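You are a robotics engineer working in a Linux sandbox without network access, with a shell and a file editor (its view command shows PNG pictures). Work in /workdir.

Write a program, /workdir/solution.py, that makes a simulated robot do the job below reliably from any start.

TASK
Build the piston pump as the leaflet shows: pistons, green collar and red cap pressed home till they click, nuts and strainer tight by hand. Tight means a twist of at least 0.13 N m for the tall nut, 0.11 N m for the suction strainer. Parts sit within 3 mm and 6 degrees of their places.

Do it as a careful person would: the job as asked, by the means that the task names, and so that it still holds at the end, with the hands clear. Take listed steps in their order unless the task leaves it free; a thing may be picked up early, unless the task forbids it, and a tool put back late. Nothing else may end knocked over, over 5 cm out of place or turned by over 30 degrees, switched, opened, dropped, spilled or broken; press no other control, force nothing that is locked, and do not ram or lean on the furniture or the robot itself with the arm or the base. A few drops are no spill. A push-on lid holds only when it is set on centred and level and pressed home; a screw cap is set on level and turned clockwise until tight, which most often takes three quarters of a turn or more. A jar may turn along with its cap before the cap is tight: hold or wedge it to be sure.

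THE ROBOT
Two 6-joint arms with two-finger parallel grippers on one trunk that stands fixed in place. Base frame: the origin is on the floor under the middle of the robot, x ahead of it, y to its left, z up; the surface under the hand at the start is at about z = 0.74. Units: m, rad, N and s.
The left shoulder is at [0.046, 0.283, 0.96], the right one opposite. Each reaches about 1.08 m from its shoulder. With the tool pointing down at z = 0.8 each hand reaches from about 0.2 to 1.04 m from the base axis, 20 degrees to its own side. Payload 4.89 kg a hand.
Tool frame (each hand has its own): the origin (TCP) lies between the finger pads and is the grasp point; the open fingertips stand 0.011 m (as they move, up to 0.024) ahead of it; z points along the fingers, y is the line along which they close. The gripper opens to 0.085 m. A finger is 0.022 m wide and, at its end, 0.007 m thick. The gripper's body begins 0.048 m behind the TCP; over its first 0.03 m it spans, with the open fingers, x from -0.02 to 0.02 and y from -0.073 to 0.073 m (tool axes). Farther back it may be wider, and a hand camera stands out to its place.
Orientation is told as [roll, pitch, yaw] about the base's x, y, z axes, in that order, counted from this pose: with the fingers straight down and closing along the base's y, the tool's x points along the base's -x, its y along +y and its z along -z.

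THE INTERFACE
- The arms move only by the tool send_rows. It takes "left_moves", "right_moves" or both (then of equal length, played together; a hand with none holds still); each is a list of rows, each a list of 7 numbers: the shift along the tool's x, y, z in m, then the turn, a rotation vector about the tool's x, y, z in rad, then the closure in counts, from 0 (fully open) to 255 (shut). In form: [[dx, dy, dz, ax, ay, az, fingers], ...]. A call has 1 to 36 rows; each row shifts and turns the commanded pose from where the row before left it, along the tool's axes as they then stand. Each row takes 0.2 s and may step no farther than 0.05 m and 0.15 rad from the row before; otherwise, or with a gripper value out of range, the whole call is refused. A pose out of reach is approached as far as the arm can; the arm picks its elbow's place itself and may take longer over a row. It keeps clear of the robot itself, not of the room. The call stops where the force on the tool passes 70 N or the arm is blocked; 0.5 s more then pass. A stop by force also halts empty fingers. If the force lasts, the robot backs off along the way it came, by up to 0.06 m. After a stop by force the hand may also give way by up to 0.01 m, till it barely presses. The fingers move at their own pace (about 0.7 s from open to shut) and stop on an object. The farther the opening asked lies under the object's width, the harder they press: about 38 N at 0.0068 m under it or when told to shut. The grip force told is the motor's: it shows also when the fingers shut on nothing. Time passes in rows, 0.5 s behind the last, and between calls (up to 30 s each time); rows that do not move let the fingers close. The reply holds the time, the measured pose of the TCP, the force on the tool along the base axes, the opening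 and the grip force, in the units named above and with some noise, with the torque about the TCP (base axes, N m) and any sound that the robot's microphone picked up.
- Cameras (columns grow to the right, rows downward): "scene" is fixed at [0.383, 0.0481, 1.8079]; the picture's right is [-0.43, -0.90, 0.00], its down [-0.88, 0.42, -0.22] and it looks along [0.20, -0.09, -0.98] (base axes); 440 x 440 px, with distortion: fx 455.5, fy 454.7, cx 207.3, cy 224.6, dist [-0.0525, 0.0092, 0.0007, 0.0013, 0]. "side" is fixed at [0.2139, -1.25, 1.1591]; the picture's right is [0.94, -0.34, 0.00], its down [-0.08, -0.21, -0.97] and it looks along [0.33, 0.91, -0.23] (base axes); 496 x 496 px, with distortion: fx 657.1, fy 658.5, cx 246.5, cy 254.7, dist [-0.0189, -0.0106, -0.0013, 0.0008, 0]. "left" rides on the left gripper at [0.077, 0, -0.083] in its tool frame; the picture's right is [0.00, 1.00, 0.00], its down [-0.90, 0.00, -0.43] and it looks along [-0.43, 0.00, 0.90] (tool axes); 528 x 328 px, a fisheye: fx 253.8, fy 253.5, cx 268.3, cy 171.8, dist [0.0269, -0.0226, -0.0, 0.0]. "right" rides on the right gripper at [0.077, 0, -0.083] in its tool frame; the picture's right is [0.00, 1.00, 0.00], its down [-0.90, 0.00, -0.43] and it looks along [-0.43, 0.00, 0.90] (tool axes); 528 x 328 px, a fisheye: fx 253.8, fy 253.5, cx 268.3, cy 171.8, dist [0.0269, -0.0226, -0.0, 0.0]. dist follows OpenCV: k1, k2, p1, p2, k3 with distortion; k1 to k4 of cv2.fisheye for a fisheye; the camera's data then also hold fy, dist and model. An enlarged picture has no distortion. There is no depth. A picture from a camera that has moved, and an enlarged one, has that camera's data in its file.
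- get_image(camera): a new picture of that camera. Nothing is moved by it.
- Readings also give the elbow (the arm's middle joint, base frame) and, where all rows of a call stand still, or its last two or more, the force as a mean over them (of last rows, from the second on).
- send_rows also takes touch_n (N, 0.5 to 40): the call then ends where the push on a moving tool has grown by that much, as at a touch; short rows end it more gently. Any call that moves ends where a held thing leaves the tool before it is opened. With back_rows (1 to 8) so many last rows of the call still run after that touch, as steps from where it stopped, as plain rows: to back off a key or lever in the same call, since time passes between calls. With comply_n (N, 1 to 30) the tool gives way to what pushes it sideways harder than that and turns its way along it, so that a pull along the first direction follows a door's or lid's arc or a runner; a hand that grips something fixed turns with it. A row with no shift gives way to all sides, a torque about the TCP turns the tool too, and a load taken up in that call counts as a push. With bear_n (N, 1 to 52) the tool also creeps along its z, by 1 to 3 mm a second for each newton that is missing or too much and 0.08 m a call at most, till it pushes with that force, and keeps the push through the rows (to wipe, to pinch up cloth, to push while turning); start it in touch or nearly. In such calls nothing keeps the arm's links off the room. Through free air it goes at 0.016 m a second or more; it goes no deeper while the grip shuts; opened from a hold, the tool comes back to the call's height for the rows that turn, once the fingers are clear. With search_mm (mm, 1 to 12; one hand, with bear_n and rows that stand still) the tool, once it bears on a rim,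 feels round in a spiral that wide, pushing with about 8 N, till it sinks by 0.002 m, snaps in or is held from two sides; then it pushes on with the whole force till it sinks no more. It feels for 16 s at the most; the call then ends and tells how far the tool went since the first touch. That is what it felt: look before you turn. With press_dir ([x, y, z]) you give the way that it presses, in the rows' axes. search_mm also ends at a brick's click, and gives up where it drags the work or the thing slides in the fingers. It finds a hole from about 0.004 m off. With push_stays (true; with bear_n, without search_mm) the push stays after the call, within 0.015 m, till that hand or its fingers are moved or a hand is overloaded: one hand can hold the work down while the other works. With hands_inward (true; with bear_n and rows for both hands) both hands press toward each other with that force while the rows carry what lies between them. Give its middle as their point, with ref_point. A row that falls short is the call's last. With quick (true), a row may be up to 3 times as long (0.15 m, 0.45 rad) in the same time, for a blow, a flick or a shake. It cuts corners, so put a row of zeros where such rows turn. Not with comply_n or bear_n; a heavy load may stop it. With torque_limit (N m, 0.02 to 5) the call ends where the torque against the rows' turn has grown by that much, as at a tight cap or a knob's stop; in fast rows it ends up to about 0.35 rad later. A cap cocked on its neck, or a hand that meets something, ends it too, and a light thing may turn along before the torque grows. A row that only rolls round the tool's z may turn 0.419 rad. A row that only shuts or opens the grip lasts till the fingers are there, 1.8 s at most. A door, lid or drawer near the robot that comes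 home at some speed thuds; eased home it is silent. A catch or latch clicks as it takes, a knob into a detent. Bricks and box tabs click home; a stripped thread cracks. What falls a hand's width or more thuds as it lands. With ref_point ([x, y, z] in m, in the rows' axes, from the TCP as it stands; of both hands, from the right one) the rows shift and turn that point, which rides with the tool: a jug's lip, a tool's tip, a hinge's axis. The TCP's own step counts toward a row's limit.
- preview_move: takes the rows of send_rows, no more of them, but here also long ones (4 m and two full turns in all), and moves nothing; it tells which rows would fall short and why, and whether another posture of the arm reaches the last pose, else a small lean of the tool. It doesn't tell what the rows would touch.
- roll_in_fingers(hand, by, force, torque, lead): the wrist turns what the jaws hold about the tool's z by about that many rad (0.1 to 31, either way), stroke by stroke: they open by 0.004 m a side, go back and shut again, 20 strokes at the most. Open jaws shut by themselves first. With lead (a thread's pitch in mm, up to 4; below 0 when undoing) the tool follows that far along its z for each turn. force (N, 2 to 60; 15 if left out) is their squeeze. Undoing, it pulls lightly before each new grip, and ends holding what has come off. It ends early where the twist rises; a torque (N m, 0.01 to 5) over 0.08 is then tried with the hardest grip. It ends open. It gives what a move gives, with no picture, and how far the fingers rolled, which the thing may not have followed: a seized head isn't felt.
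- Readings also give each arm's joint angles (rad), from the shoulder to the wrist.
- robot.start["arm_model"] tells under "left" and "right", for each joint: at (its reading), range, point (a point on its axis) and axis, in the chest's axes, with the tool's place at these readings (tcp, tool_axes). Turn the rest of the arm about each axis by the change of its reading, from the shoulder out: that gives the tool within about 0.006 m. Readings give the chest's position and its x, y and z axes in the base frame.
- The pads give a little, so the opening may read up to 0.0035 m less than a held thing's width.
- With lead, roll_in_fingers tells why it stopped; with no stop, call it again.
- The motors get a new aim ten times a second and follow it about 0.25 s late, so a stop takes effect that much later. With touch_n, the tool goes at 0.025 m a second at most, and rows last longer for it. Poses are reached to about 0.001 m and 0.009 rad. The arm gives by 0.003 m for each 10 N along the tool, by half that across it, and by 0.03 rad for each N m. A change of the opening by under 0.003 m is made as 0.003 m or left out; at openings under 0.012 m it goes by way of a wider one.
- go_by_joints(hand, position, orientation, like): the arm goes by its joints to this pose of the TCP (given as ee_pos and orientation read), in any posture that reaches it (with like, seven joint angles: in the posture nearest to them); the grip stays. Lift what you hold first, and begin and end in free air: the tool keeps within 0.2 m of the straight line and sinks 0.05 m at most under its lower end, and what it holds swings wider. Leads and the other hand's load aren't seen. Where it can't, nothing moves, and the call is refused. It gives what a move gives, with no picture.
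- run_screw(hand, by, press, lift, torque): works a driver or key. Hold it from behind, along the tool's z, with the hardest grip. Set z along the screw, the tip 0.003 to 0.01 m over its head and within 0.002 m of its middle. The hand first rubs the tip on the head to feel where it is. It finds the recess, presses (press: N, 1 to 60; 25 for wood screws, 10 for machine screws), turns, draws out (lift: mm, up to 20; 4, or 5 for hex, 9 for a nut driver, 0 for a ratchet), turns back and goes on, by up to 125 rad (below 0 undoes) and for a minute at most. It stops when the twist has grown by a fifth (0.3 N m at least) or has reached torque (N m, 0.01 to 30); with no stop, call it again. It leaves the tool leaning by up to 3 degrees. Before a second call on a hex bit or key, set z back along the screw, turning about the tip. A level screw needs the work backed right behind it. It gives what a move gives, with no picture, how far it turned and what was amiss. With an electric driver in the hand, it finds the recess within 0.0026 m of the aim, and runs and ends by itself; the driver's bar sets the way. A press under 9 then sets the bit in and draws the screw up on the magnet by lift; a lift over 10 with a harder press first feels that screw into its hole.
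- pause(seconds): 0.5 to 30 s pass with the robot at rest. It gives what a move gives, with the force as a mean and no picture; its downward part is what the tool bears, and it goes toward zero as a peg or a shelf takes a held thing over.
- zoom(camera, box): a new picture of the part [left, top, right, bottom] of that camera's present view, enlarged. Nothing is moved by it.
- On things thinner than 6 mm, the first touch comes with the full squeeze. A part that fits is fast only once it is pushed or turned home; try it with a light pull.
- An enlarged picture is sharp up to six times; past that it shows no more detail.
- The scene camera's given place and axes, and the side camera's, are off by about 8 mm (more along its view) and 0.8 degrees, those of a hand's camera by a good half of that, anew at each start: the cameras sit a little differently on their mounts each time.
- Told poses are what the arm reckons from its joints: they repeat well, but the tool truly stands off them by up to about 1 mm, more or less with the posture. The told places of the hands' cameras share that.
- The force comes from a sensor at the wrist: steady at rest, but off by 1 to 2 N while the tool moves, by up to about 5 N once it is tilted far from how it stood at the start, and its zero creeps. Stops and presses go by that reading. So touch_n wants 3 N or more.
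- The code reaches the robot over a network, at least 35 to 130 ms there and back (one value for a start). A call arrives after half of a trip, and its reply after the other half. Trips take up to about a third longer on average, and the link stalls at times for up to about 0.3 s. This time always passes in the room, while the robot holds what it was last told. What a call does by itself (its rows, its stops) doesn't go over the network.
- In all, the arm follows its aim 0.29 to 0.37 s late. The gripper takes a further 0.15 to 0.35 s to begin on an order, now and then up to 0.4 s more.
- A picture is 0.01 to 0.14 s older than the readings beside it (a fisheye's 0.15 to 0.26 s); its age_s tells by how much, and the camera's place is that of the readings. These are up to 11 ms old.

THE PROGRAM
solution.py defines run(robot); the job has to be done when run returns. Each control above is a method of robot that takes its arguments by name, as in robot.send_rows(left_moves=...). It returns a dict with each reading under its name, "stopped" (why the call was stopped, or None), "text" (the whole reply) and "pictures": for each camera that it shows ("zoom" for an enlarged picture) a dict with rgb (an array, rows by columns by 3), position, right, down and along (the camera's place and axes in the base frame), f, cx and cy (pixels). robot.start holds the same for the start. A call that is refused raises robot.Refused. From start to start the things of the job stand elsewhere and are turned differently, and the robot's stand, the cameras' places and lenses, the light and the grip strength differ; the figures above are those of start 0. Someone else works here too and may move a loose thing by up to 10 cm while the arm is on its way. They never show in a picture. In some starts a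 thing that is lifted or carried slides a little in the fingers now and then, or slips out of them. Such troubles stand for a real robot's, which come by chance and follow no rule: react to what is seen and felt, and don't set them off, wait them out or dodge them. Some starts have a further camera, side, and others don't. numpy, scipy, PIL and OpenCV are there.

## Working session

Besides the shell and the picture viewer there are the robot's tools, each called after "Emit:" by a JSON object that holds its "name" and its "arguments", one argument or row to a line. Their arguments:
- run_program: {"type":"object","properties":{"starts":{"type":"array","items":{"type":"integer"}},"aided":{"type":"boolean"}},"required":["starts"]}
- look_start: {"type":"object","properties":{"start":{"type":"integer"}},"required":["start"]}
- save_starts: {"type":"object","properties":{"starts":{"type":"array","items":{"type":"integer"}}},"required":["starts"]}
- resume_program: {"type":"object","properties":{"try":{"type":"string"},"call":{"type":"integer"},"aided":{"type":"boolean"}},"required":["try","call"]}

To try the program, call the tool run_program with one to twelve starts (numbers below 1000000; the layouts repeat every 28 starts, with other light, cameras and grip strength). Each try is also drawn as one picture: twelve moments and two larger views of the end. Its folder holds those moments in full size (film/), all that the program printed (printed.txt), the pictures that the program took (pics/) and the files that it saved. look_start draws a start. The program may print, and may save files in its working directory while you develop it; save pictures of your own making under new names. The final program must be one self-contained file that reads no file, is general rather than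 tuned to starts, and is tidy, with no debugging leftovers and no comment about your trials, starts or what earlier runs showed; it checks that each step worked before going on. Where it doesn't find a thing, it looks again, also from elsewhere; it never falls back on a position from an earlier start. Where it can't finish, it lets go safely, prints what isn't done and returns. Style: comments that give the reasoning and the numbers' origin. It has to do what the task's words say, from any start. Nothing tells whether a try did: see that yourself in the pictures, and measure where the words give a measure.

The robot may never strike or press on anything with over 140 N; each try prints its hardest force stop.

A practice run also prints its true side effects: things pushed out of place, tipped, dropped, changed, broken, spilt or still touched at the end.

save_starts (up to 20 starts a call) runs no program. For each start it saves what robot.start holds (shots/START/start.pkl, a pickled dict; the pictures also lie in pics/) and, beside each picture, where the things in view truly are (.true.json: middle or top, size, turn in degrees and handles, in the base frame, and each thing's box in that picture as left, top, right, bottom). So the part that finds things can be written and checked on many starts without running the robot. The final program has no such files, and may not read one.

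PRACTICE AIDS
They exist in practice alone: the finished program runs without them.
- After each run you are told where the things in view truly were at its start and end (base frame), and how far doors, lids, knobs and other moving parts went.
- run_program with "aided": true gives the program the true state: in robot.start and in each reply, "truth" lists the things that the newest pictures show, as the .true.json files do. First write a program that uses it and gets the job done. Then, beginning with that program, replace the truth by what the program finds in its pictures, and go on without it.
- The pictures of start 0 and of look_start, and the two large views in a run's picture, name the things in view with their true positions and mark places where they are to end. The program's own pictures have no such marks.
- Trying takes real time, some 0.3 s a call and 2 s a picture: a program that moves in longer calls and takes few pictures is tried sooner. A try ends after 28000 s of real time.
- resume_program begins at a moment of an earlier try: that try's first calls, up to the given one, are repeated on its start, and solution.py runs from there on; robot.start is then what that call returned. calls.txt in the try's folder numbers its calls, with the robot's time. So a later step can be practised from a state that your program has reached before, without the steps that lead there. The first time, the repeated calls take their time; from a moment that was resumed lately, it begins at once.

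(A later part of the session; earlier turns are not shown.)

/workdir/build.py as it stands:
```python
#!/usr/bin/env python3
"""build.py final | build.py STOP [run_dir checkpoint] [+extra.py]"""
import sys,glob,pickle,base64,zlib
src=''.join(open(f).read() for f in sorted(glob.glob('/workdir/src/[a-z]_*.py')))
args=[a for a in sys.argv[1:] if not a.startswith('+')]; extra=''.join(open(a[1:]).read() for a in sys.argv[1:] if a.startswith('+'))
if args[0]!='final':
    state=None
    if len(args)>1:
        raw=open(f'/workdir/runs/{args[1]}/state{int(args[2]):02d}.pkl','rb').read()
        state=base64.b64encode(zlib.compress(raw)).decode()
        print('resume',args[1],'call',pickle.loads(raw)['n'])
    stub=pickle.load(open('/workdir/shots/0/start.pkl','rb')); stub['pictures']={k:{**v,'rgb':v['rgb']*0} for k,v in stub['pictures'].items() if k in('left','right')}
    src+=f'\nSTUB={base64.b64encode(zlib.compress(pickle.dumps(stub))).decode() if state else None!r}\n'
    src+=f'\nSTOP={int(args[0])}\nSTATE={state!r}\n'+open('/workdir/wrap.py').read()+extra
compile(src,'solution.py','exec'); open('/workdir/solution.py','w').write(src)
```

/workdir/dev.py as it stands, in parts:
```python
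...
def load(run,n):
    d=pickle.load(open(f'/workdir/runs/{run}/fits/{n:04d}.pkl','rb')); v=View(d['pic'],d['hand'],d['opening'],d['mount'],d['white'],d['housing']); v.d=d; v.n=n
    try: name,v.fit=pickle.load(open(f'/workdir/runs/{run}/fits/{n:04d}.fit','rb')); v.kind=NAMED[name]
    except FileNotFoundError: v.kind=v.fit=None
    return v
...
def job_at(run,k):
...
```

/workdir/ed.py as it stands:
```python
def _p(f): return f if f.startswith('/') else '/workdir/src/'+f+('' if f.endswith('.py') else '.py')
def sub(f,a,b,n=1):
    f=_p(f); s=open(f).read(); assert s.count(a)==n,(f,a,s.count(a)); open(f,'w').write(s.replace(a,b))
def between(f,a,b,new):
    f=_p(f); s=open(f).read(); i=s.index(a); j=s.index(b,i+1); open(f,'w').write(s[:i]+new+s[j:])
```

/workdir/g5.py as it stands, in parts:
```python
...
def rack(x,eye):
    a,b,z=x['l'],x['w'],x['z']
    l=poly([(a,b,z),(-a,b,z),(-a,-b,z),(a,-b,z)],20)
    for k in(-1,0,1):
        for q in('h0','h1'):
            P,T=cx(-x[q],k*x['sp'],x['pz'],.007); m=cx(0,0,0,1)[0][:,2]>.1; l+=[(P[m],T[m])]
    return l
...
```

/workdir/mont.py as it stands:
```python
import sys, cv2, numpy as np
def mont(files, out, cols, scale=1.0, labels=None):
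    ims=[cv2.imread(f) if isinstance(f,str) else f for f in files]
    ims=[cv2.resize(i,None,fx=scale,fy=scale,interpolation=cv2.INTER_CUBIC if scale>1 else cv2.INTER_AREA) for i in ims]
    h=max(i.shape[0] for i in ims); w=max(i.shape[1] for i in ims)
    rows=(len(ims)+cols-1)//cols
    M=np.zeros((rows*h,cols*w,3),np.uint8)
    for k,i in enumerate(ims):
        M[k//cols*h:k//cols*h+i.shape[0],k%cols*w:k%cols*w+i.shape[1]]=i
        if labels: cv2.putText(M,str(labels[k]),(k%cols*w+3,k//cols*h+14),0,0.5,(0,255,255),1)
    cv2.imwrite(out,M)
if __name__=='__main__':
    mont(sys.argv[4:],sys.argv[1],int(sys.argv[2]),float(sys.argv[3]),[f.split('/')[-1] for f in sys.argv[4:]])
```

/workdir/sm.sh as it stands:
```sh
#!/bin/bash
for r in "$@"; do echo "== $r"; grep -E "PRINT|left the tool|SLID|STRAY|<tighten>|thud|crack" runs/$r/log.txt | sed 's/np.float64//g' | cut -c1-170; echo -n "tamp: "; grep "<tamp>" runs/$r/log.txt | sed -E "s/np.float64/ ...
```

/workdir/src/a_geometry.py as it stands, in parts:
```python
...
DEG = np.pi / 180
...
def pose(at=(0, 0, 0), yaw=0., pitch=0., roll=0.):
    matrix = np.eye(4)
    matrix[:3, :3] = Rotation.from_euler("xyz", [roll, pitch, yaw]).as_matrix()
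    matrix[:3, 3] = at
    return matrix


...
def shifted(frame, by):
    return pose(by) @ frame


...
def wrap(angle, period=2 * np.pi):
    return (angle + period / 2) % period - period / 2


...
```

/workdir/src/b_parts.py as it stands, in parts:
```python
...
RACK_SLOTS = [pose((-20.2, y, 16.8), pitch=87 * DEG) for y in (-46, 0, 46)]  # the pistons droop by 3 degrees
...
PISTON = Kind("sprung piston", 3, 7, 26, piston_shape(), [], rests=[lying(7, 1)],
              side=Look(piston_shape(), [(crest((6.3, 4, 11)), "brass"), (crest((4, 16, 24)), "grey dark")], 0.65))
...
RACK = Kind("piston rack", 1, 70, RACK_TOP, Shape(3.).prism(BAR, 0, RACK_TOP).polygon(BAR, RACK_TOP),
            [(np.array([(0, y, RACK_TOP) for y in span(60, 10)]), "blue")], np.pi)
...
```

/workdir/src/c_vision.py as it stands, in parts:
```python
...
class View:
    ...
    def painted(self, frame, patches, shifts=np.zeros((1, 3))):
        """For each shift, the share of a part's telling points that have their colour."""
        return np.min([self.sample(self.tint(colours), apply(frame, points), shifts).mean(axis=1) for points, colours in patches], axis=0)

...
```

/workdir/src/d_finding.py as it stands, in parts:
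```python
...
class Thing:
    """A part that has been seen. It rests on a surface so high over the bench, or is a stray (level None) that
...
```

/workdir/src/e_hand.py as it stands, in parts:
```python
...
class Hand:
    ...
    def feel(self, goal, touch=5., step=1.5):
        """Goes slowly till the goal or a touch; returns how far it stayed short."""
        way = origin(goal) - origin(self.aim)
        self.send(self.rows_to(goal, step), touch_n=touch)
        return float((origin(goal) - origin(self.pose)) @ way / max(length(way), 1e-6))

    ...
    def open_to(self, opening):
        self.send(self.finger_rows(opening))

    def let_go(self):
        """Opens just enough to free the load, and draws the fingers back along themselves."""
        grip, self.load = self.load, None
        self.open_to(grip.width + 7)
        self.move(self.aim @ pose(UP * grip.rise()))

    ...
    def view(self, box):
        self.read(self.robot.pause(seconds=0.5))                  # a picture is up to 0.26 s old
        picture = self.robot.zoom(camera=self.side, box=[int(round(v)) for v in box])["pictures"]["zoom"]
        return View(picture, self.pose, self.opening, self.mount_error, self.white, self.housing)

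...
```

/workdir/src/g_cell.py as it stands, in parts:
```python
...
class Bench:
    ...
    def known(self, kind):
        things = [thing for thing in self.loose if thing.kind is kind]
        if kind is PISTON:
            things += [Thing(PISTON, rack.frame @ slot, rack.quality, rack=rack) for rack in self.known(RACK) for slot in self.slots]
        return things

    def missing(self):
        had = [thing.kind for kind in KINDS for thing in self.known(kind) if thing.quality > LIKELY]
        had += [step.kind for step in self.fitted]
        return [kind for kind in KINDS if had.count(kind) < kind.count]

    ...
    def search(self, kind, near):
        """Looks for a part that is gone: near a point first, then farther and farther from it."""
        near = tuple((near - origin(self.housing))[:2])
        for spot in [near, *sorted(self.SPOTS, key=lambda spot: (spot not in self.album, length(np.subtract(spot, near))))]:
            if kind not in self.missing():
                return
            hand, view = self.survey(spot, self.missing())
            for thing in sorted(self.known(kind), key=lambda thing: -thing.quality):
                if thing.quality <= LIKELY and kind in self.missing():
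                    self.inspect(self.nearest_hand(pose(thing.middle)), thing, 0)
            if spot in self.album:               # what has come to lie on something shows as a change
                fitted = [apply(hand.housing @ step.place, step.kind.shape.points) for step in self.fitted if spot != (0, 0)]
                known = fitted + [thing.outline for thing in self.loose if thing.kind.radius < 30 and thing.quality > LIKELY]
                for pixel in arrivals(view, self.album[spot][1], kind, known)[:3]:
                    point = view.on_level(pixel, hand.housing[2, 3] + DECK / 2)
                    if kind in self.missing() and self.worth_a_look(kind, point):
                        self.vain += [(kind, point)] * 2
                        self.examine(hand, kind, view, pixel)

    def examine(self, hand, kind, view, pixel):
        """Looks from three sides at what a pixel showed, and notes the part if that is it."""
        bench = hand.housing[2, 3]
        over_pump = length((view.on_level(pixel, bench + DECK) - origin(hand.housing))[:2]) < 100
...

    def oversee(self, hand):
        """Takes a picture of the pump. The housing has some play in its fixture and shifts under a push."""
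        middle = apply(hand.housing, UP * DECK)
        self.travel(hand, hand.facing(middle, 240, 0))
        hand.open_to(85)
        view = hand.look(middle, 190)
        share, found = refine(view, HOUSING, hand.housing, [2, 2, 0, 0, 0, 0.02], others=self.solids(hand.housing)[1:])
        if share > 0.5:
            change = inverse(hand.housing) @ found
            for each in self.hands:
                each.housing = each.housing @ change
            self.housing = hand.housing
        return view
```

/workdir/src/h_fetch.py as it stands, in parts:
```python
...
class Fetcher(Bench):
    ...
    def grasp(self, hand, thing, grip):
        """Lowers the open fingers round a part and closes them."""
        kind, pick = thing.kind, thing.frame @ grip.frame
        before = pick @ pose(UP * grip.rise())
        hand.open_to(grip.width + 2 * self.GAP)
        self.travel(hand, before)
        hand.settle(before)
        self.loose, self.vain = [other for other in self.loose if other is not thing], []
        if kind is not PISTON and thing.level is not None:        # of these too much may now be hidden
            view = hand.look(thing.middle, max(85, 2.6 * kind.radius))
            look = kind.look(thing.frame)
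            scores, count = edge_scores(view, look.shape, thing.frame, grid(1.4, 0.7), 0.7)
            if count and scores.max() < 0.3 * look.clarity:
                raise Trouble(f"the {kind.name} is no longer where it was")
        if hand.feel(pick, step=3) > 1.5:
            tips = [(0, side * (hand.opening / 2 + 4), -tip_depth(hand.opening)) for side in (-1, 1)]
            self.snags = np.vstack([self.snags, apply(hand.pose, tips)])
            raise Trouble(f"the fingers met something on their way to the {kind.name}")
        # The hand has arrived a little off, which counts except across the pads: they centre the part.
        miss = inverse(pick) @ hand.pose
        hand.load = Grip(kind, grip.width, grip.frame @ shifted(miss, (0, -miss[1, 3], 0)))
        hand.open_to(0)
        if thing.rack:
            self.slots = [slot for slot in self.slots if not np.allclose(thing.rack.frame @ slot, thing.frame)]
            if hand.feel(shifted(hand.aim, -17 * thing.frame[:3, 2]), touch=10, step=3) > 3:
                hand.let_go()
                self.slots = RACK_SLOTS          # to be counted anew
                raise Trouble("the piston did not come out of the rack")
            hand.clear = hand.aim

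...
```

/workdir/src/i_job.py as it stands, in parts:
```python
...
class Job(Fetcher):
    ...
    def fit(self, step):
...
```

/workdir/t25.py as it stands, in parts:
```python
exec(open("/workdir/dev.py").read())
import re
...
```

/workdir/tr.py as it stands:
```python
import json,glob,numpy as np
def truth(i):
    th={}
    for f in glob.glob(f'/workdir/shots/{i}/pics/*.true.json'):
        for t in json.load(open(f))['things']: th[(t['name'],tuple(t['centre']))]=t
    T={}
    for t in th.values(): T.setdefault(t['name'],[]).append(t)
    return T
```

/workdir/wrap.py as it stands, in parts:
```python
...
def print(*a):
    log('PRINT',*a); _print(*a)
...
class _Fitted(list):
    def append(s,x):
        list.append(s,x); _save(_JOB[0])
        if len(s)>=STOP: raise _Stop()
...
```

View /workdir/v/t41.png

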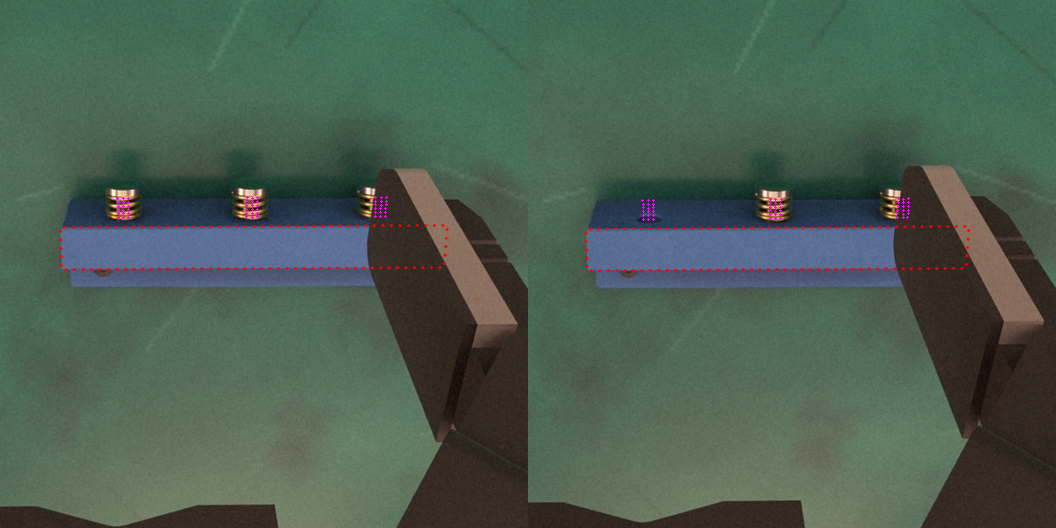

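```bash
cd /workdir && grep -n "slots\|RACK_SLOTS" src/*.py wrap.py dev.py t17.py | cut -c1-190
```

```text
src/b_parts.py:205:RACK_SLOTS = [pose((-20.2, y, 16.8), pitch=87 * DEG) for y in (-46, 0, 46)]  # the pistons droop by 3 degrees
src/g_cell.py:19:        self.loose, self.fitted, self.slots = [], [], list(RACK_SLOTS)
src/g_cell.py:178:            things += [Thing(PISTON, rack.frame @ slot, rack.quality, rack=rack) for rack in self.known(RACK) for slot in self.slots]
src/g_cell.py:252:                    self.slots = [slot for slot in RACK_SLOTS if view.painted(thing.frame @ slot, PISTON.side.patches[:1]) > 0.5]
src/h_fetch.py:86:            self.slots = [slot for slot in self.slots if not np.allclose(thing.rack.frame @ slot, thing.frame)]
src/h_fetch.py:89:                self.slots = RACK_SLOTS          # to be counted anew
t17.py:38:            if t.rack: j.slots=[s for s in j.slots if not np.allclose(t.rack.frame@s,t.frame)]
```

```bash
cd /workdir && python3 - <<'EOF'
from ed import *
sub('b_parts','RACK_SLOTS = [pose((-20.2, y, 16.8), pitch=87 * DEG) for y in (-46, 0, 46)]  # the pistons droop by 3 degrees',
 'SLOTS = {y: pose((-20.2, y, 16.8), pitch=87 * DEG) for y in (-46, 0, 46)}    # in the rack; the pistons droop by 3 degrees')
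sub('g_cell','''        self.loose, self.fitted, self.slots = [], [], list(RACK_SLOTS)
''','''        self.loose, self.fitted = [], []
        self.slots = set(SLOTS)                  # those of the rack that hold a piston
''')
sub('g_cell','Thing(PISTON, rack.frame @ slot, rack.quality, rack=rack) for rack in self.known(RACK) for slot in self.slots]',
 'Thing(PISTON, rack.frame @ SLOTS[y], rack.quality, rack=rack) for rack in self.known(RACK) for y in self.slots]')
sub('g_cell','''                    self.slots = [slot for slot in RACK_SLOTS if view.painted(thing.frame @ slot, PISTON.side.patches[:1]) > 0.5]
''','''                    self.count_pistons(view, thing)
''')
sub('g_cell','''    def oversee(self, hand):''','''    def count_pistons(self, view, rack):
        """A slot that shows neither a piston's head nor what lies under it is behind a finger: it counts as before."""
        head, _ = PISTON.side.patches[0]
        full, empty = ({y for y, slot in SLOTS.items() if view.painted(rack.frame @ slot, [(head, colours)]) > 0.5}
                       for colours in ("brass", "blue mat"))
        self.slots = (self.slots - empty) | full

    def oversee(self, hand):''')
sub('g_cell','''                        self.examine(hand, kind, view, pixel)

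''','''                        self.examine(hand, kind, view, pixel)
        if kind is PISTON and kind in self.missing():
            self.slots = set(SLOTS)              # the rack is to be counted anew

''')
sub('h_fetch','''        hand.open_to(0)
        if thing.rack:
            self.slots = [slot for slot in self.slots if not np.allclose(thing.rack.frame @ slot, thing.frame)]
            if hand.feel(shifted(hand.aim, -17 * thing.frame[:3, 2]), touch=10, step=3) > 3:
                hand.let_go()
                self.slots = RACK_SLOTS          # to be counted anew
''','''        slot = {y for y in self.slots if thing.rack and np.allclose(thing.rack.frame @ SLOTS[y], thing.frame)}
        self.slots -= slot
        hand.open_to(0)
        if slot:
            if hand.feel(shifted(hand.aim, -17 * thing.frame[:3, 2]), touch=10, step=3) > 3:
                hand.let_go()
                self.slots |= slot
''')
sub('/workdir/t17.py','j.slots=[s for s in j.slots if not np.allclose(t.rack.frame@s,t.frame)]','j.slots={s for s in j.slots if not np.allclose(t.rack.frame@SLOTS[s],t.frame)}')
EOF
sed -n 78,96p src/h_fetch.py; sed -n 30,45p dev.py; grep -n "state\|pickle" wrap.py | head -20
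```

```text
            tips = [(0, side * (hand.opening / 2 + 4), -tip_depth(hand.opening)) for side in (-1, 1)]
            self.snags = np.vstack([self.snags, apply(hand.pose, tips)])
            raise Trouble(f"the fingers met something on their way to the {kind.name}")
        # The hand has arrived a little off, which counts except across the pads: they centre the part.
        miss = inverse(pick) @ hand.pose
        hand.load = Grip(kind, grip.width, grip.frame @ shifted(miss, (0, -miss[1, 3], 0)))
        slot = {y for y in self.slots if thing.rack and np.allclose(thing.rack.frame @ SLOTS[y], thing.frame)}
        self.slots -= slot
        hand.open_to(0)
        if slot:
            if hand.feel(shifted(hand.aim, -17 * thing.frame[:3, 2]), touch=10, step=3) > 3:
                hand.let_go()
                self.slots |= slot
                raise Trouble("the piston did not come out of the rack")
            hand.clear = hand.aim

    def put_down(self, hand, rest):
        kind, goal = hand.load.kind, rest @ hand.load.frame
        self.travel(hand, shifted(goal, UP * 20))
            if p[0]=='kind': return NAMED[p[1]]
            if p[0]=='step': return steps[p[1]]
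            if p[0]=='view': v=View(*p[1:7]); v.n=p[7]; return v
            if p[0]=='hand': return j.hands[p[1]]
            o=object.__new__(globals()[p[0]]); o.__dict__.update(p[1]); return o
    st=U(io.BytesIO(pickle.load(open(f'/workdir/runs/{run}/state{k:02d}.pkl','rb'))['blob'])).load()
    j.fitted=steps[:st['fitted']]; j.__dict__.update(st['rest'])
    for h,d in zip(j.hands,st['hands']): h.__dict__.update(d)
    return j,steps
3:import io,os,pickle,time,traceback,base64,zlib
15:    def __init__(s,r): s.r=r; s.start=pickle.loads(zlib.decompress(base64.b64decode(STUB))) if STUB else r.start; s.Refused=r.Refused; s.job=None
40:    pickle.dump(dict(pic=pic,hand=s.pose,opening=s.opening,mount=s.mount_error,white=s.white,housing=s.housing,side=s.side,fitted=len(_JOB[0].fitted)),open(f'fits/{v.n:04d}.pkl','wb'))
47:    cv2.imwrite(f'fits/{view.n:04d}.jpg',im); pickle.dump((t.kind.name,t.frame),open(f'fits/{view.n:04d}.fit','wb'))
58:    pickle.dump(([v.n for v in views],kind.name,low,high,[(k.name,w) if k else (None,w) for s,w in others for k in [next((k for k in KINDS if k.shape is s),None)]]),open(f'fits/{views[0].n:04d}.stray','wb'))
67:class _P(pickle.Pickler):
74:class _U(pickle.Unpickler):
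85:    pickle.dump(dict(n=_N[0],blob=b.getvalue()),open(f'state{len(j.fitted):02d}.pkl','wb')); log(f'==== checkpoint {len(j.fitted)} call {_N[0]} real {time.time()-_T0:.0f}s')
95:        st=pickle.loads(zlib.decompress(base64.b64decode(STATE))); _N[0]=st["n"]; st=_U(io.BytesIO(st['blob'])).load(); log('==== checkpoint',st['fitted'],'resumed')
```

```bash
cd /workdir && sed -n 93,101p wrap.py && python3 - <<'EOF'
from ed import *
sub('/workdir/dev.py',"    return j,steps","    if isinstance(j.slots,list): j.slots={int(round(s[1,3])) for s in j.slots}\n    return j,steps")
EOF
cat > t42.py <<'EOF'
from dev import *
import os
for run in sorted(d for d in os.listdir('runs') if d[:3]>='028' and os.path.isdir(f'runs/{d}/fits')):
    out=[]
    for f in sorted(glob.glob(f'runs/{run}/fits/*.fit')):
        if pickle.load(open(f,'rb'))[0]=='piston rack':
            v=load(run,int(f[-8:-4])); head=PISTON.side.patches[0][0]
            out.append(f"{v.d['fitted']}:"+' '.join('%d%d'%tuple(min(int(10*v.painted(v.fit@s,[(head,c)])[0]),9) for c in ('brass','blue mat')) for s in SLOTS.values()))
    print(run,' | '.join(out[:6]))
EOF
python3 t42.py
```

```text
    _init(j,robot); robot.job=j; _JOB[0]=j; j.fitted=_Fitted()
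    if STATE:
        st=pickle.loads(zlib.decompress(base64.b64decode(STATE))); _N[0]=st["n"]; st=_U(io.BytesIO(st['blob'])).load(); log('==== checkpoint',st['fitted'],'resumed')
        j.fitted=_Fitted(leaflet()[:st['fitted']]); j.__dict__.update(st['rest'])
        for h,d in zip(j.hands,st["hands"]): h.__dict__.update(d)
def _c(j):
    if not STATE:
        _cal(j)
        for h in j.hands: log('cal',h.side,six(h.mount_error),six(h.housing),h.white)
028_start30 0:90 80 90
028_start37 0:80 80 90
029_start56 4:80 80 90 | 5:90 80 09 | 6:80 09 09
029_start58 4:80 80 80 | 5:09 80 80 | 6:09 09 90
030_start40 4:80 80 90 | 5:09 80 90 | 6:09 09 80
030_start46 4:80 80 90 | 5:80 80 09 | 6:80 09 09
031_start47 4:80 80 90 | 5:09 80 90 | 6:09 09 80
031_start52 4:80 80 80 | 5:09 80 80 | 6:09 09 90
032_start53 4:80 80 90 | 5:09 80 90 | 6:09 09 80
032_start65 4:80 80 90 | 5:80 80 09 | 6:80 09 09
034_start34 4:90 90 90 | 5:09 90 90 | 6:09 09 90
034_start81 4:80 80 90 | 5:09 80 90 | 6:09 09 90
035_start51 4:80 90 00 | 5:09 90 20
035_start55 4:80 90 90 | 5:09 80 90 | 6:09 09 90
```

```bash
cd /workdir && python3 - <<'EOF'
from ed import *
sub('/workdir/wrap.py',"j.__dict__.update(st['rest'])\n","j.__dict__.update(st['rest'])\n        if isinstance(j.slots,list): j.slots={int(round(s[1,3])) for s in j.slots}\n")
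EOF
python3 - <<'EOF'
from dev import *
j,steps=job_at('035_start51',4); v=load('035_start51',182); r=j.known(RACK)[0]; r.frame=v.fit
j.count_pistons(v,r); print(j.slots,[np.round(t.middle) for t in j.known(PISTON)])
v=load('035_start51',208); r.frame=v.fit; j.count_pistons(v,r); print(j.slots)
EOF
./build.py 20
```

```text
{0, -46, 46} [array([834.,  20., 758.]), array([835., -26., 758.]), array([834.,  66., 758.])]
{0, 46}
```

Emit:
{"name": "run_program", "arguments": {
  "starts": [35,38]
}}

```text
start 35: the program ran to its end; ended at 1087 s after 541 calls; force stops 0; side effects: none; picture: runs/036_start35/film.png
truly, at the start (base frame, m): main bearing middle [0.535, -0.084, 0.746], turned -155.0 degrees; camshaft middle [0.862, -0.229, 0.772], turned -165.0 degrees; cam bearing middle [0.86, -0.067, 0.747], turned 124.0 degrees; pump element middle [0.634, 0.043, 0.753], turned -166.0 degrees; transfer tube middle [0.571, -0.336, 0.755], turned 122.0 degrees; pump element middle [0.555, 0.09, 0.753], turned 148.0 degrees; transfer tube middle [0.807, -0.232, 0.755], turned 16.0 degrees; pump element middle [0.556, 0.159, 0.753], turned 178.0 degrees; transfer tube middle [0.875, -0.125, 0.755], turned -43.0 degrees; collector ring middle [0.645, -0.529, 0.755], turned -44.0 degrees; sprung piston middle [0.785, 0.166, 0.758], turned -90.0 degrees; tall nut middle [0.653, -0.282, 0.77], turned -90.0 degrees; sprung piston middle [0.785, 0.12, 0.758], turned -90.0 degrees; tall nut middle [0.711, -0.308, 0.762], turned -116.0 degrees; sprung piston middle [0.785, 0.074, 0.758], turned -90.0 degrees; tall nut middle [0.644, -0.361, 0.762], turned -109.0 degrees
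truly, at the end (base frame, m): 
Attempt 1: the sprung piston is not in the fingers as it should be.
Attempt 2: the fingers met something on their way to the sprung piston.
Attempt 3: the fingers met something on their way to the sprung piston.
Attempt 4: the fingers met something on their way to the sprung piston.
Attempt 5: the fingers have no way to get at the sprung piston.
Attempt 6: the fingers have no way to get at the sprung piston.
Attempt 7: the fingers have no way to get at the sprung piston.
Given up: the fingers have no way to get at the sprung piston.
Not done: sprung piston, sprung piston, camshaft, cam bearing, green collar, transfer tube, transfer tube, transfer tube, collector ring, tall nut, tall nut, tall nut, red cap, suction strainer.
fitted 5 calls 541 real 993

start 38: the program ran to its end; ended at 1367 s after 778 calls; force stops 0; side effects: none; picture: runs/036_start38/film.png
truly, at the start (base frame, m): main bearing middle [0.47, -0.24, 0.746], turned -1.0 degrees; camshaft middle [0.701, -0.318, 0.772], turned 70.0 degrees; cam bearing middle [0.421, -0.144, 0.747], turned -141.0 degrees; pump element middle [0.51, -0.102, 0.753], turned 149.0 degrees; transfer tube middle [0.715, -0.254, 0.755], turned 113.0 degrees; pump element middle [0.577, -0.08, 0.753], turned -151.0 degrees; transfer tube middle [0.628, -0.052, 0.755], turned 67.0 degrees; pump element middle [0.636, 0.027, 0.753], turned 172.0 degrees; transfer tube middle [0.622, -0.349, 0.755], turned 177.0 degrees; collector ring middle [0.609, -0.662, 0.755], turned -28.0 degrees; sprung piston middle [0.685, 0.066, 0.758], turned -90.0 degrees; tall nut middle [0.643, -0.422, 0.762], turned -104.0 degrees; sprung piston middle [0.685, 0.02, 0.758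], turned -90.0 degrees; tall nut middle [0.57, -0.441, 0.762], turned -102.0 degrees; sprung piston middle [0.685, -0.026, 0.758], turned -90.0 degrees; tall nut middle [0.552, -0.478, 0.77], turned -93.0 degrees
truly, at the end (base frame, m): main bearing middle [0.585, -0.215, 0.773], turned 5.0 degrees; camshaft middle [0.586, -0.217, 0.789], turned -71.0 degrees; cam bearing middle [0.586, -0.217, 0.788], turned -134.0 degrees; pump element middle [0.56, -0.259, 0.787], turned 54.0 degrees; transfer tube middle [0.63, -0.215, 0.808], turned 114.0 degrees; pump element middle [0.636, -0.215, 0.787], turned -173.0 degrees; transfer tube middle [0.564, -0.177, 0.808], turned 52.0 degrees; pump element middle [0.56, -0.171, 0.787], turned -58.0 degrees; transfer tube middle [0.563, -0.253, 0.808], turned -94.0 degrees; collector ring middle [0.585, -0.215, 0.829], turned -90.0 degrees; sprung piston middle [0.567, -0.246, 0.788], turned 150.0 degrees; tall nut middle [0.613, -0.167, 0.833], turned 19.0 degrees; sprung piston middle [0.568, -0.184, 0.788], turned 30.0 degrees; tall nut middle [0.531, -0.226, 0.833], turned 49.0 degrees; sprung piston middle [0.621, -0.215, 0.788], turned -90.0 degrees; tall nut middle [0.613, -0.262, 0.833], turned 63.0 degrees
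Attempt 1: the right arm did not get where it was sent: out of reach.
The pump is built.
fitted 19 calls 778 real 1842
```

```bash
cd /workdir && ./sm.sh 036_start35 036_start38; grep -n "PRINT\|checkpoint\|<plan>\|fit@\|<survey>" runs/036_start35/log.txt | sed -n '/checkpoint 5/,$p' | cut -c1-190 | awk '!/survey/ || c++<3' | head -70
```

```text
== 036_start35
216  right=29 c=255 | t356 at[ 61.3 234.8 139.9   0.1 -16.9  -0. ] err[ 60.8 236.6  48.5] F[ 0.3  0.3 -0.3] Tq[-0.05  0.06 -0.03] w0.0 f31.5 || stopped in row 4 (right ha
PRINT Attempt 1: the sprung piston is not in the fingers as it should be.
   STRAY@[227, 230, 233] sprung piston 9s q 0.51 middle [ 87.4 268.7  13.9] tilt 3
   STRAY@[241, 244, 247] sprung piston 9s q 0.19 middle [-23.7  -6.6  84.6] tilt 54
   STRAY@[250, 253, 256] sprung piston 9s q 0.43 middle [-10.5  56.  107. ] tilt 165
   STRAY@[259, 262, 265] sprung piston 8s q 0.35 middle [32.  10.7 54.8] tilt 145
   STRAY@[276, 279, 282] sprung piston 8s q 0.15 middle [-60.9  42.8  74.6] tilt 36
   STRAY@[285, 288, 291] sprung piston 8s q 0.24 middle [-66.8 -28.   68.6] tilt 4
   STRAY@[303, 306, 309] sprung piston 8s q 0.35 middle [-24.6 -10.6  31.1] tilt 150
   STRAY@[315, 318, 321] sprung piston 9s q 0.24 middle [ 280.9 -622.9    8.6] tilt 18
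PRINT Attempt 2: the fingers met something on their way to the sprung piston.
   STRAY@[371, 374, 377] sprung piston 8s q 0.60 middle [ 87.6 268.2  15.7] tilt 2
PRINT Attempt 3: the fingers met something on their way to the sprung piston.
   STRAY@[392, 395, 398] sprung piston 9s q 0.57 middle [ 87.3 267.8  15.5] tilt 2
   STRAY@[406, 409, 412] sprung piston 10s q 0.35 middle [-24.3 -28.3  56.8] tilt 108
   STRAY@[415, 418, 421] sprung piston 10s q 0.42 middle [-10.6  55.9 107.3] tilt 164
   STRAY@[424, 427, 430] sprung piston 10s q 0.47 middle [35.  31.2 96.9] tilt 91
   STRAY@[441, 444, 447] sprung piston 9s q 0.16 middle [-57.1  40.5  79.1] tilt 32
   STRAY@[450, 453, 456] sprung piston 9s q 0.27 middle [-65.8 -25.4  75. ] tilt 1
   STRAY@[468, 471, 474] sprung piston 8s q 0.33 middle [-12.3  -1.8  37.9] tilt 90
PRINT Attempt 4: the fingers met something on their way to the sprung piston.
   STRAY@[531, 534, 537] sprung piston 8s q 0.62 middle [ 87.3 267.9  15.3] tilt 3
PRINT Attempt 5: the fingers have no way to get at the sprung piston.
PRINT Attempt 6: the fingers have no way to get at the sprung piston.
PRINT Attempt 7: the fingers have no way to get at the sprung piston.
PRINT Given up: the fingers have no way to get at the sprung piston.
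PRINT Not done: sprung piston, sprung piston, camshaft, cam bearing, green collar, transfer tube, transfer tube, transfer tube, collector ring, tall nut, tall nut, tall n
tamp: bearingmain:-2.1: elementpump:-2.0: elementpump:-2.0: elementpump:-2.1: pistonsprung:0.2:S 
== 036_start38
PRINT Attempt 1: the right arm did not get where it was sent: out of reach.
   <tighten> ((1.07), (38.58))
   <tighten> ((0.77), (38.27))
   <tighten> ((0.59), (38.09))
   <tighten> ((0.03), (38.6))
   <tighten> ((0.06), (38.33))
   <tighten> ((0.06), (38.15))
   <tighten> ((0.38), (18.87))
PRINT The pump is built.
tamp: bearingmain:-2.2: elementpump:-2.0: elementpump:-2.1: elementpump:-2.2: pistonsprung:0.2:S pistonsprung:0.4:S pistonsprung:-0.2:S camshaft:-1.8: bearingcam:-2.1: collargreen:-0.3:S tubetransfer:-0.9: tubetransfer:-1.1: tubetransfer:-1.0: ringcollector:-2.0: capred:-0.6:S 
259:==== checkpoint 5 call 199 real 329s
268:   <plan> ('sprung piston', 'right', array([ -0.11, -17.  ,  -0.  ]), None)
272:   fit@209 piston rack q 0.69 in housing [107.3 235.1  -0.    0.1  -0.   -0. ] tilt 0
273:   <plan> ('sprung piston', 'right', array([ -0.04, -17.  ,   0.  ]), None)
282:PRINT Attempt 1: the sprung piston is not in the fingers as it should be.
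288:   <survey> (array([ 62., 235.]), [])
292:   <survey> (array([100, 300]), [])
309:   <survey> (array([100,  80]), [])
430:   fit@334 sprung piston q 0.22 in housing [ 330.9  401.6    7.   156.    89.  -180. ] tilt 91
456:   <plan> ('sprung piston', 'right', array([ -0.04, -17.  ,   0.  ]), None)
460:   fit@356 piston rack q 0.70 in housing [107.1 235.   -0.    0.   -0.   -0. ] tilt 0
461:   <plan> ('sprung piston', 'right', array([ -0.13, -17.  ,   0.  ]), None)
466:PRINT Attempt 2: the fingers met something on their way to the sprung piston.
488:   <plan> ('sprung piston', 'left', array([ 0.02,  0.  , -1.25]), array([ 34.35, 264.75,  -3.  ,   0.15,  -0.  ,  -0.  ]))
493:PRINT Attempt 3: the fingers met something on their way to the sprung piston.
631:   fit@490 sprung piston q 0.23 in housing [ 331.   401.5    7.   155.7   89.  -180. ] tilt 91
657:   <plan> ('sprung piston', 'right', array([ -0.13, -17.  ,   0.  ]), None)
661:   fit@512 piston rack q 0.68 in housing [107.2 235.2  -0.   -0.   -0.   -0. ] tilt 0
662:   <plan> ('sprung piston', 'left', array([-0.16,  0.  ,  0.  ]), array([141.27, 295.02,   4.  ,   0.  ,  90.  ,  -0.15]))
667:   fit@516 piston rack q 0.93 in housing [107.4 234.6  -0.    0.   -0.   -0. ] tilt 0
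668:   <plan> ('sprung piston', 'left', array([ 0.09,  0.  , -0.  ]), array([141.27, 295.02,   4.  ,   0.  ,  90.  ,  -0.15]))
673:PRINT Attempt 4: the fingers met something on their way to the sprung piston.
695:   <plan> ('sprung piston', None, None, None)
696:PRINT Attempt 5: the fingers have no way to get at the sprung piston.
698:   <plan> ('sprung piston', None, None, None)
699:PRINT Attempt 6: the fingers have no way to get at the sprung piston.
701:   <plan> ('sprung piston', None, None, None)
702:PRINT Attempt 7: the fingers have no way to get at the sprung piston.
703:PRINT Given up: the fingers have no way to get at the sprung piston.
706:PRINT Not done: sprung piston, sprung piston, camshaft, cam bearing, green collar, transfer tube, transfer tube, transfer tube, collector ring, tall nut, tall nut, tall nut, red cap, suc
```

View /workdir/runs/036_start35/film.png

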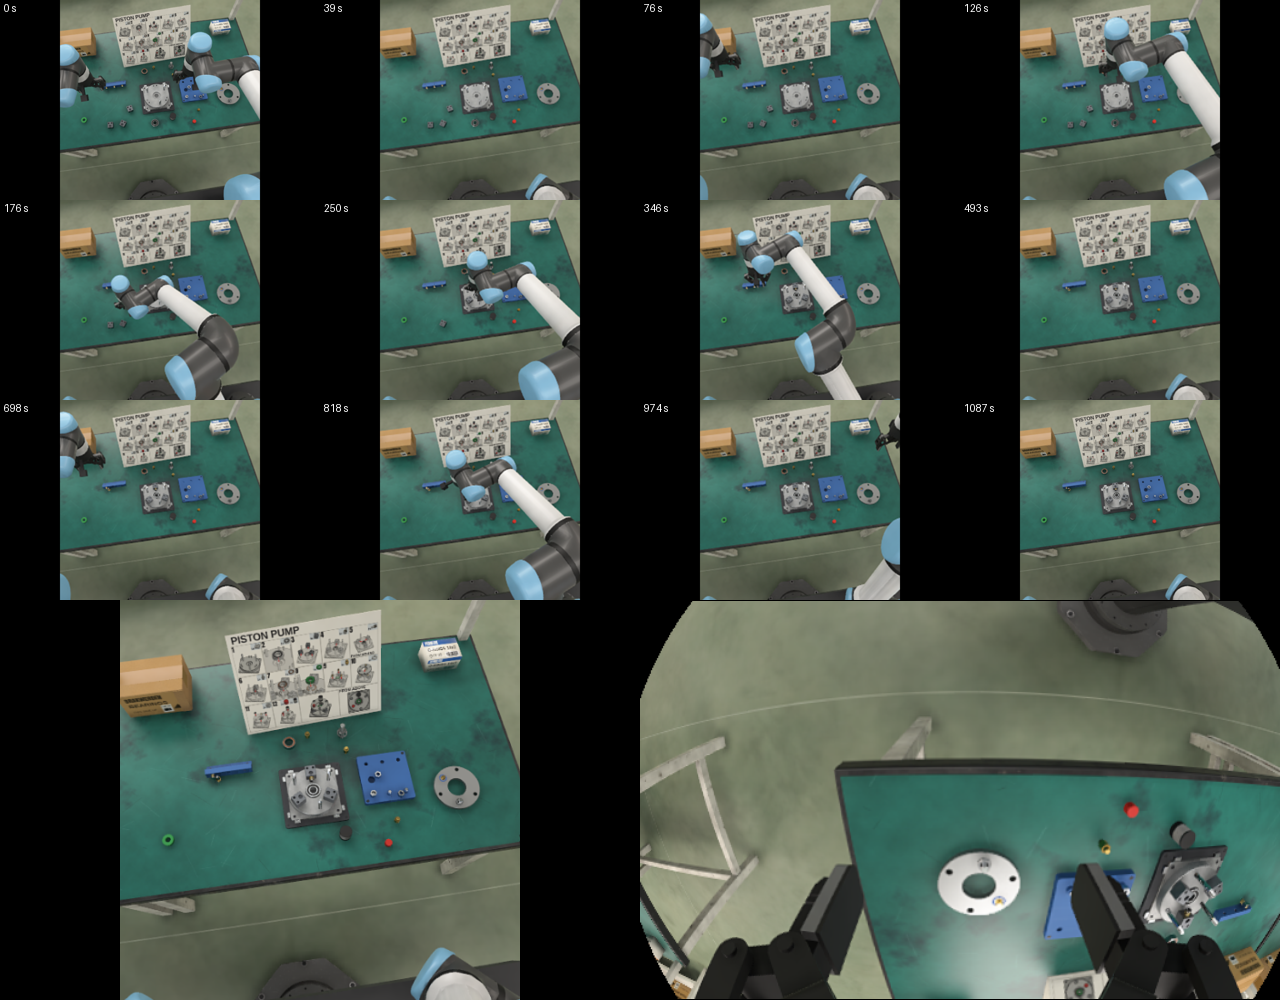

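```bash
cd /workdir && cat > t43.py <<'EOF'
from dev import *
import sys
run=sys.argv[1]; ims=[load(run,int(n)).rgb[...,::-1].astype(np.uint8) for n in sys.argv[2:]]
ims=[cv2.resize(i,(440,440),interpolation=cv2.INTER_AREA) for i in ims]
while len(ims)%3: ims.append(np.zeros_like(ims[0]))
cv2.imwrite('v/t43.png',np.vstack([np.hstack(ims[i:i+3]) for i in range(0,len(ims),3)]))
EOF
python3 t43.py 036_start35 227 230 233 371 374 377 531 534 537; sed -n '461,466p;486,494p;668,673p' runs/036_start35/log.txt | cut -c1-220
```

```text
   <plan> ('sprung piston', 'right', array([ -0.13, -17.  ,   0.  ]), None)
357  right=1 c=189 | t681 at[ 43.6 182.3 159.9   0.   15.3  -0.1] err[0.4 0.1 0.3] F[0.  0.4 0.4] Tq[-0.08 -0.04  0.01] w22.3 f0.1 || 
358  right=9 c=189 | t683 at[ 72.8 281.1  51.2   0.1 -16.9   0.1] err[-0.2  0.  -0.4] F[0.1 1.  0.4] Tq[-0.14  0.06 -0.04] w22.3 f0.1 || 
359  right=1 c=189 | t684 at[ 72.9 281.1  51.4   0.1 -16.9   0.1] err[-0.1  0.  -0.2] F[0.  0.9 0.4] Tq[-0.13  0.05 -0.04] w22.3 f0.1 || 
360  right=6 touch_n=5.0 c=189 | t686 at[ 75.4 281.2  47.8   0.1 -16.9  -0. ] err[-2.6  0.2 12.6] F[-0.7  1.3  0.6] Tq[-0.21 -0.04 -0.07] w22.3 f0.1 || stopped in row 5 (right hand): the force on the tool changed by as m
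PRINT Attempt 2: the fingers met something on their way to the sprung piston.
377 zoom camera=left box=[213, 125, 324, 236] EXTRA [('4.59 times; it has an f, cx and cy of its own', '')]
   STRAY@[371, 374, 377] sprung piston 8s q 0.60 middle [ 87.6 268.2  15.7] tilt 2
   <plan> ('sprung piston', 'left', array([ 0.02,  0.  , -1.25]), array([ 34.35, 264.75,  -3.  ,   0.15,  -0.  ,  -0.  ]))
378  left=1 c=189 | t728 at[ 77.6 245.3 148.9  80.1  -2.6   0.1] err[-0.4 -0.2  0.2] F[-0.4 -0.6 -0.2] Tq[ 0.07 -0.04 -0.01] w22.0 f0.1 || 
379  left=17 c=189 | t732 at[ 81.3 268.5  58.5  -0.1  -0.1  -1.2] err[ 0.5 -0.4 -0.1] F[-0.1  0.   0.4] Tq[0.   0.01 0.01] w22.0 f0.1 || 
380  left=1 c=189 | t733 at[ 81.3 268.4  58.7  -0.1  -0.1  -1.2] err[ 0.5 -0.5  0.1] F[-0.2 -0.1  0.1] Tq[0.01 0.   0.01] w22.0 f0.0 || 
381  left=10 touch_n=5.0 c=189 | t735 at[ 80.9 268.1  45.3  -0.1  -0.1  -1.1] err[ 0.1 -0.2 15.6] F[-0.7  0.2  2.6] Tq[-0.02 -0.05 -0.02] w22.3 f0.1 || stopped in row 7 (left hand): the force on the tool changed by as mu
PRINT Attempt 3: the fingers met something on their way to the sprung piston.
382  left=1 c=189 | t736 at[ 80.8 269.4  58.8  -0.1  -0.1  -1.7] err[0.  0.5 0.2] F[ 0.4 -0.1  0.3] Tq[ 0.01  0.1  -0.01] w22.0 f0.1 || 
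   <plan> ('sprung piston', 'left', array([ 0.09,  0.  , -0.  ]), array([141.27, 295.02,   4.  ,   0.  ,  90.  ,  -0.15]))
517  left=1 c=189 | t1042 at[107.4 235.1 186.4  -0.2  -0.2   0.1] err[0.5 0.1 0.5] F[-0.1  0.6  0.8] Tq[-0.1   0.   -0.03] w22.0 f0.1 || 
518  left=6 c=189 | t1044 at[101.4 280.7  54.3  -0.2  -0.2   0.1] err[ 0.3  0.2 -0.1] F[0.3 0.1 0.8] Tq[-0.02  0.05 -0.01] w22.0 f0.2 || 
519  left=1 c=189 | t1045 at[101.3 280.5  54.3  -0.2  -0.2   0.1] err[ 0.2 -0.  -0.1] F[0.  0.3 0.8] Tq[-0.05  0.02 -0.01] w22.0 f0.2 || 
520  left=7 touch_n=5.0 c=189 | t1046 at[101.3 280.3  49.6  -0.2  -0.1   0.1] err[ 0.2 -0.2 14. ] F[-1.3  0.2  1.9] Tq[-0.06 -0.09 -0.03] w22.0 f0.1 || stopped in row 5 (left hand): the force on the tool changed by as mu
PRINT Attempt 4: the fingers met something on their way to the sprung piston.
```

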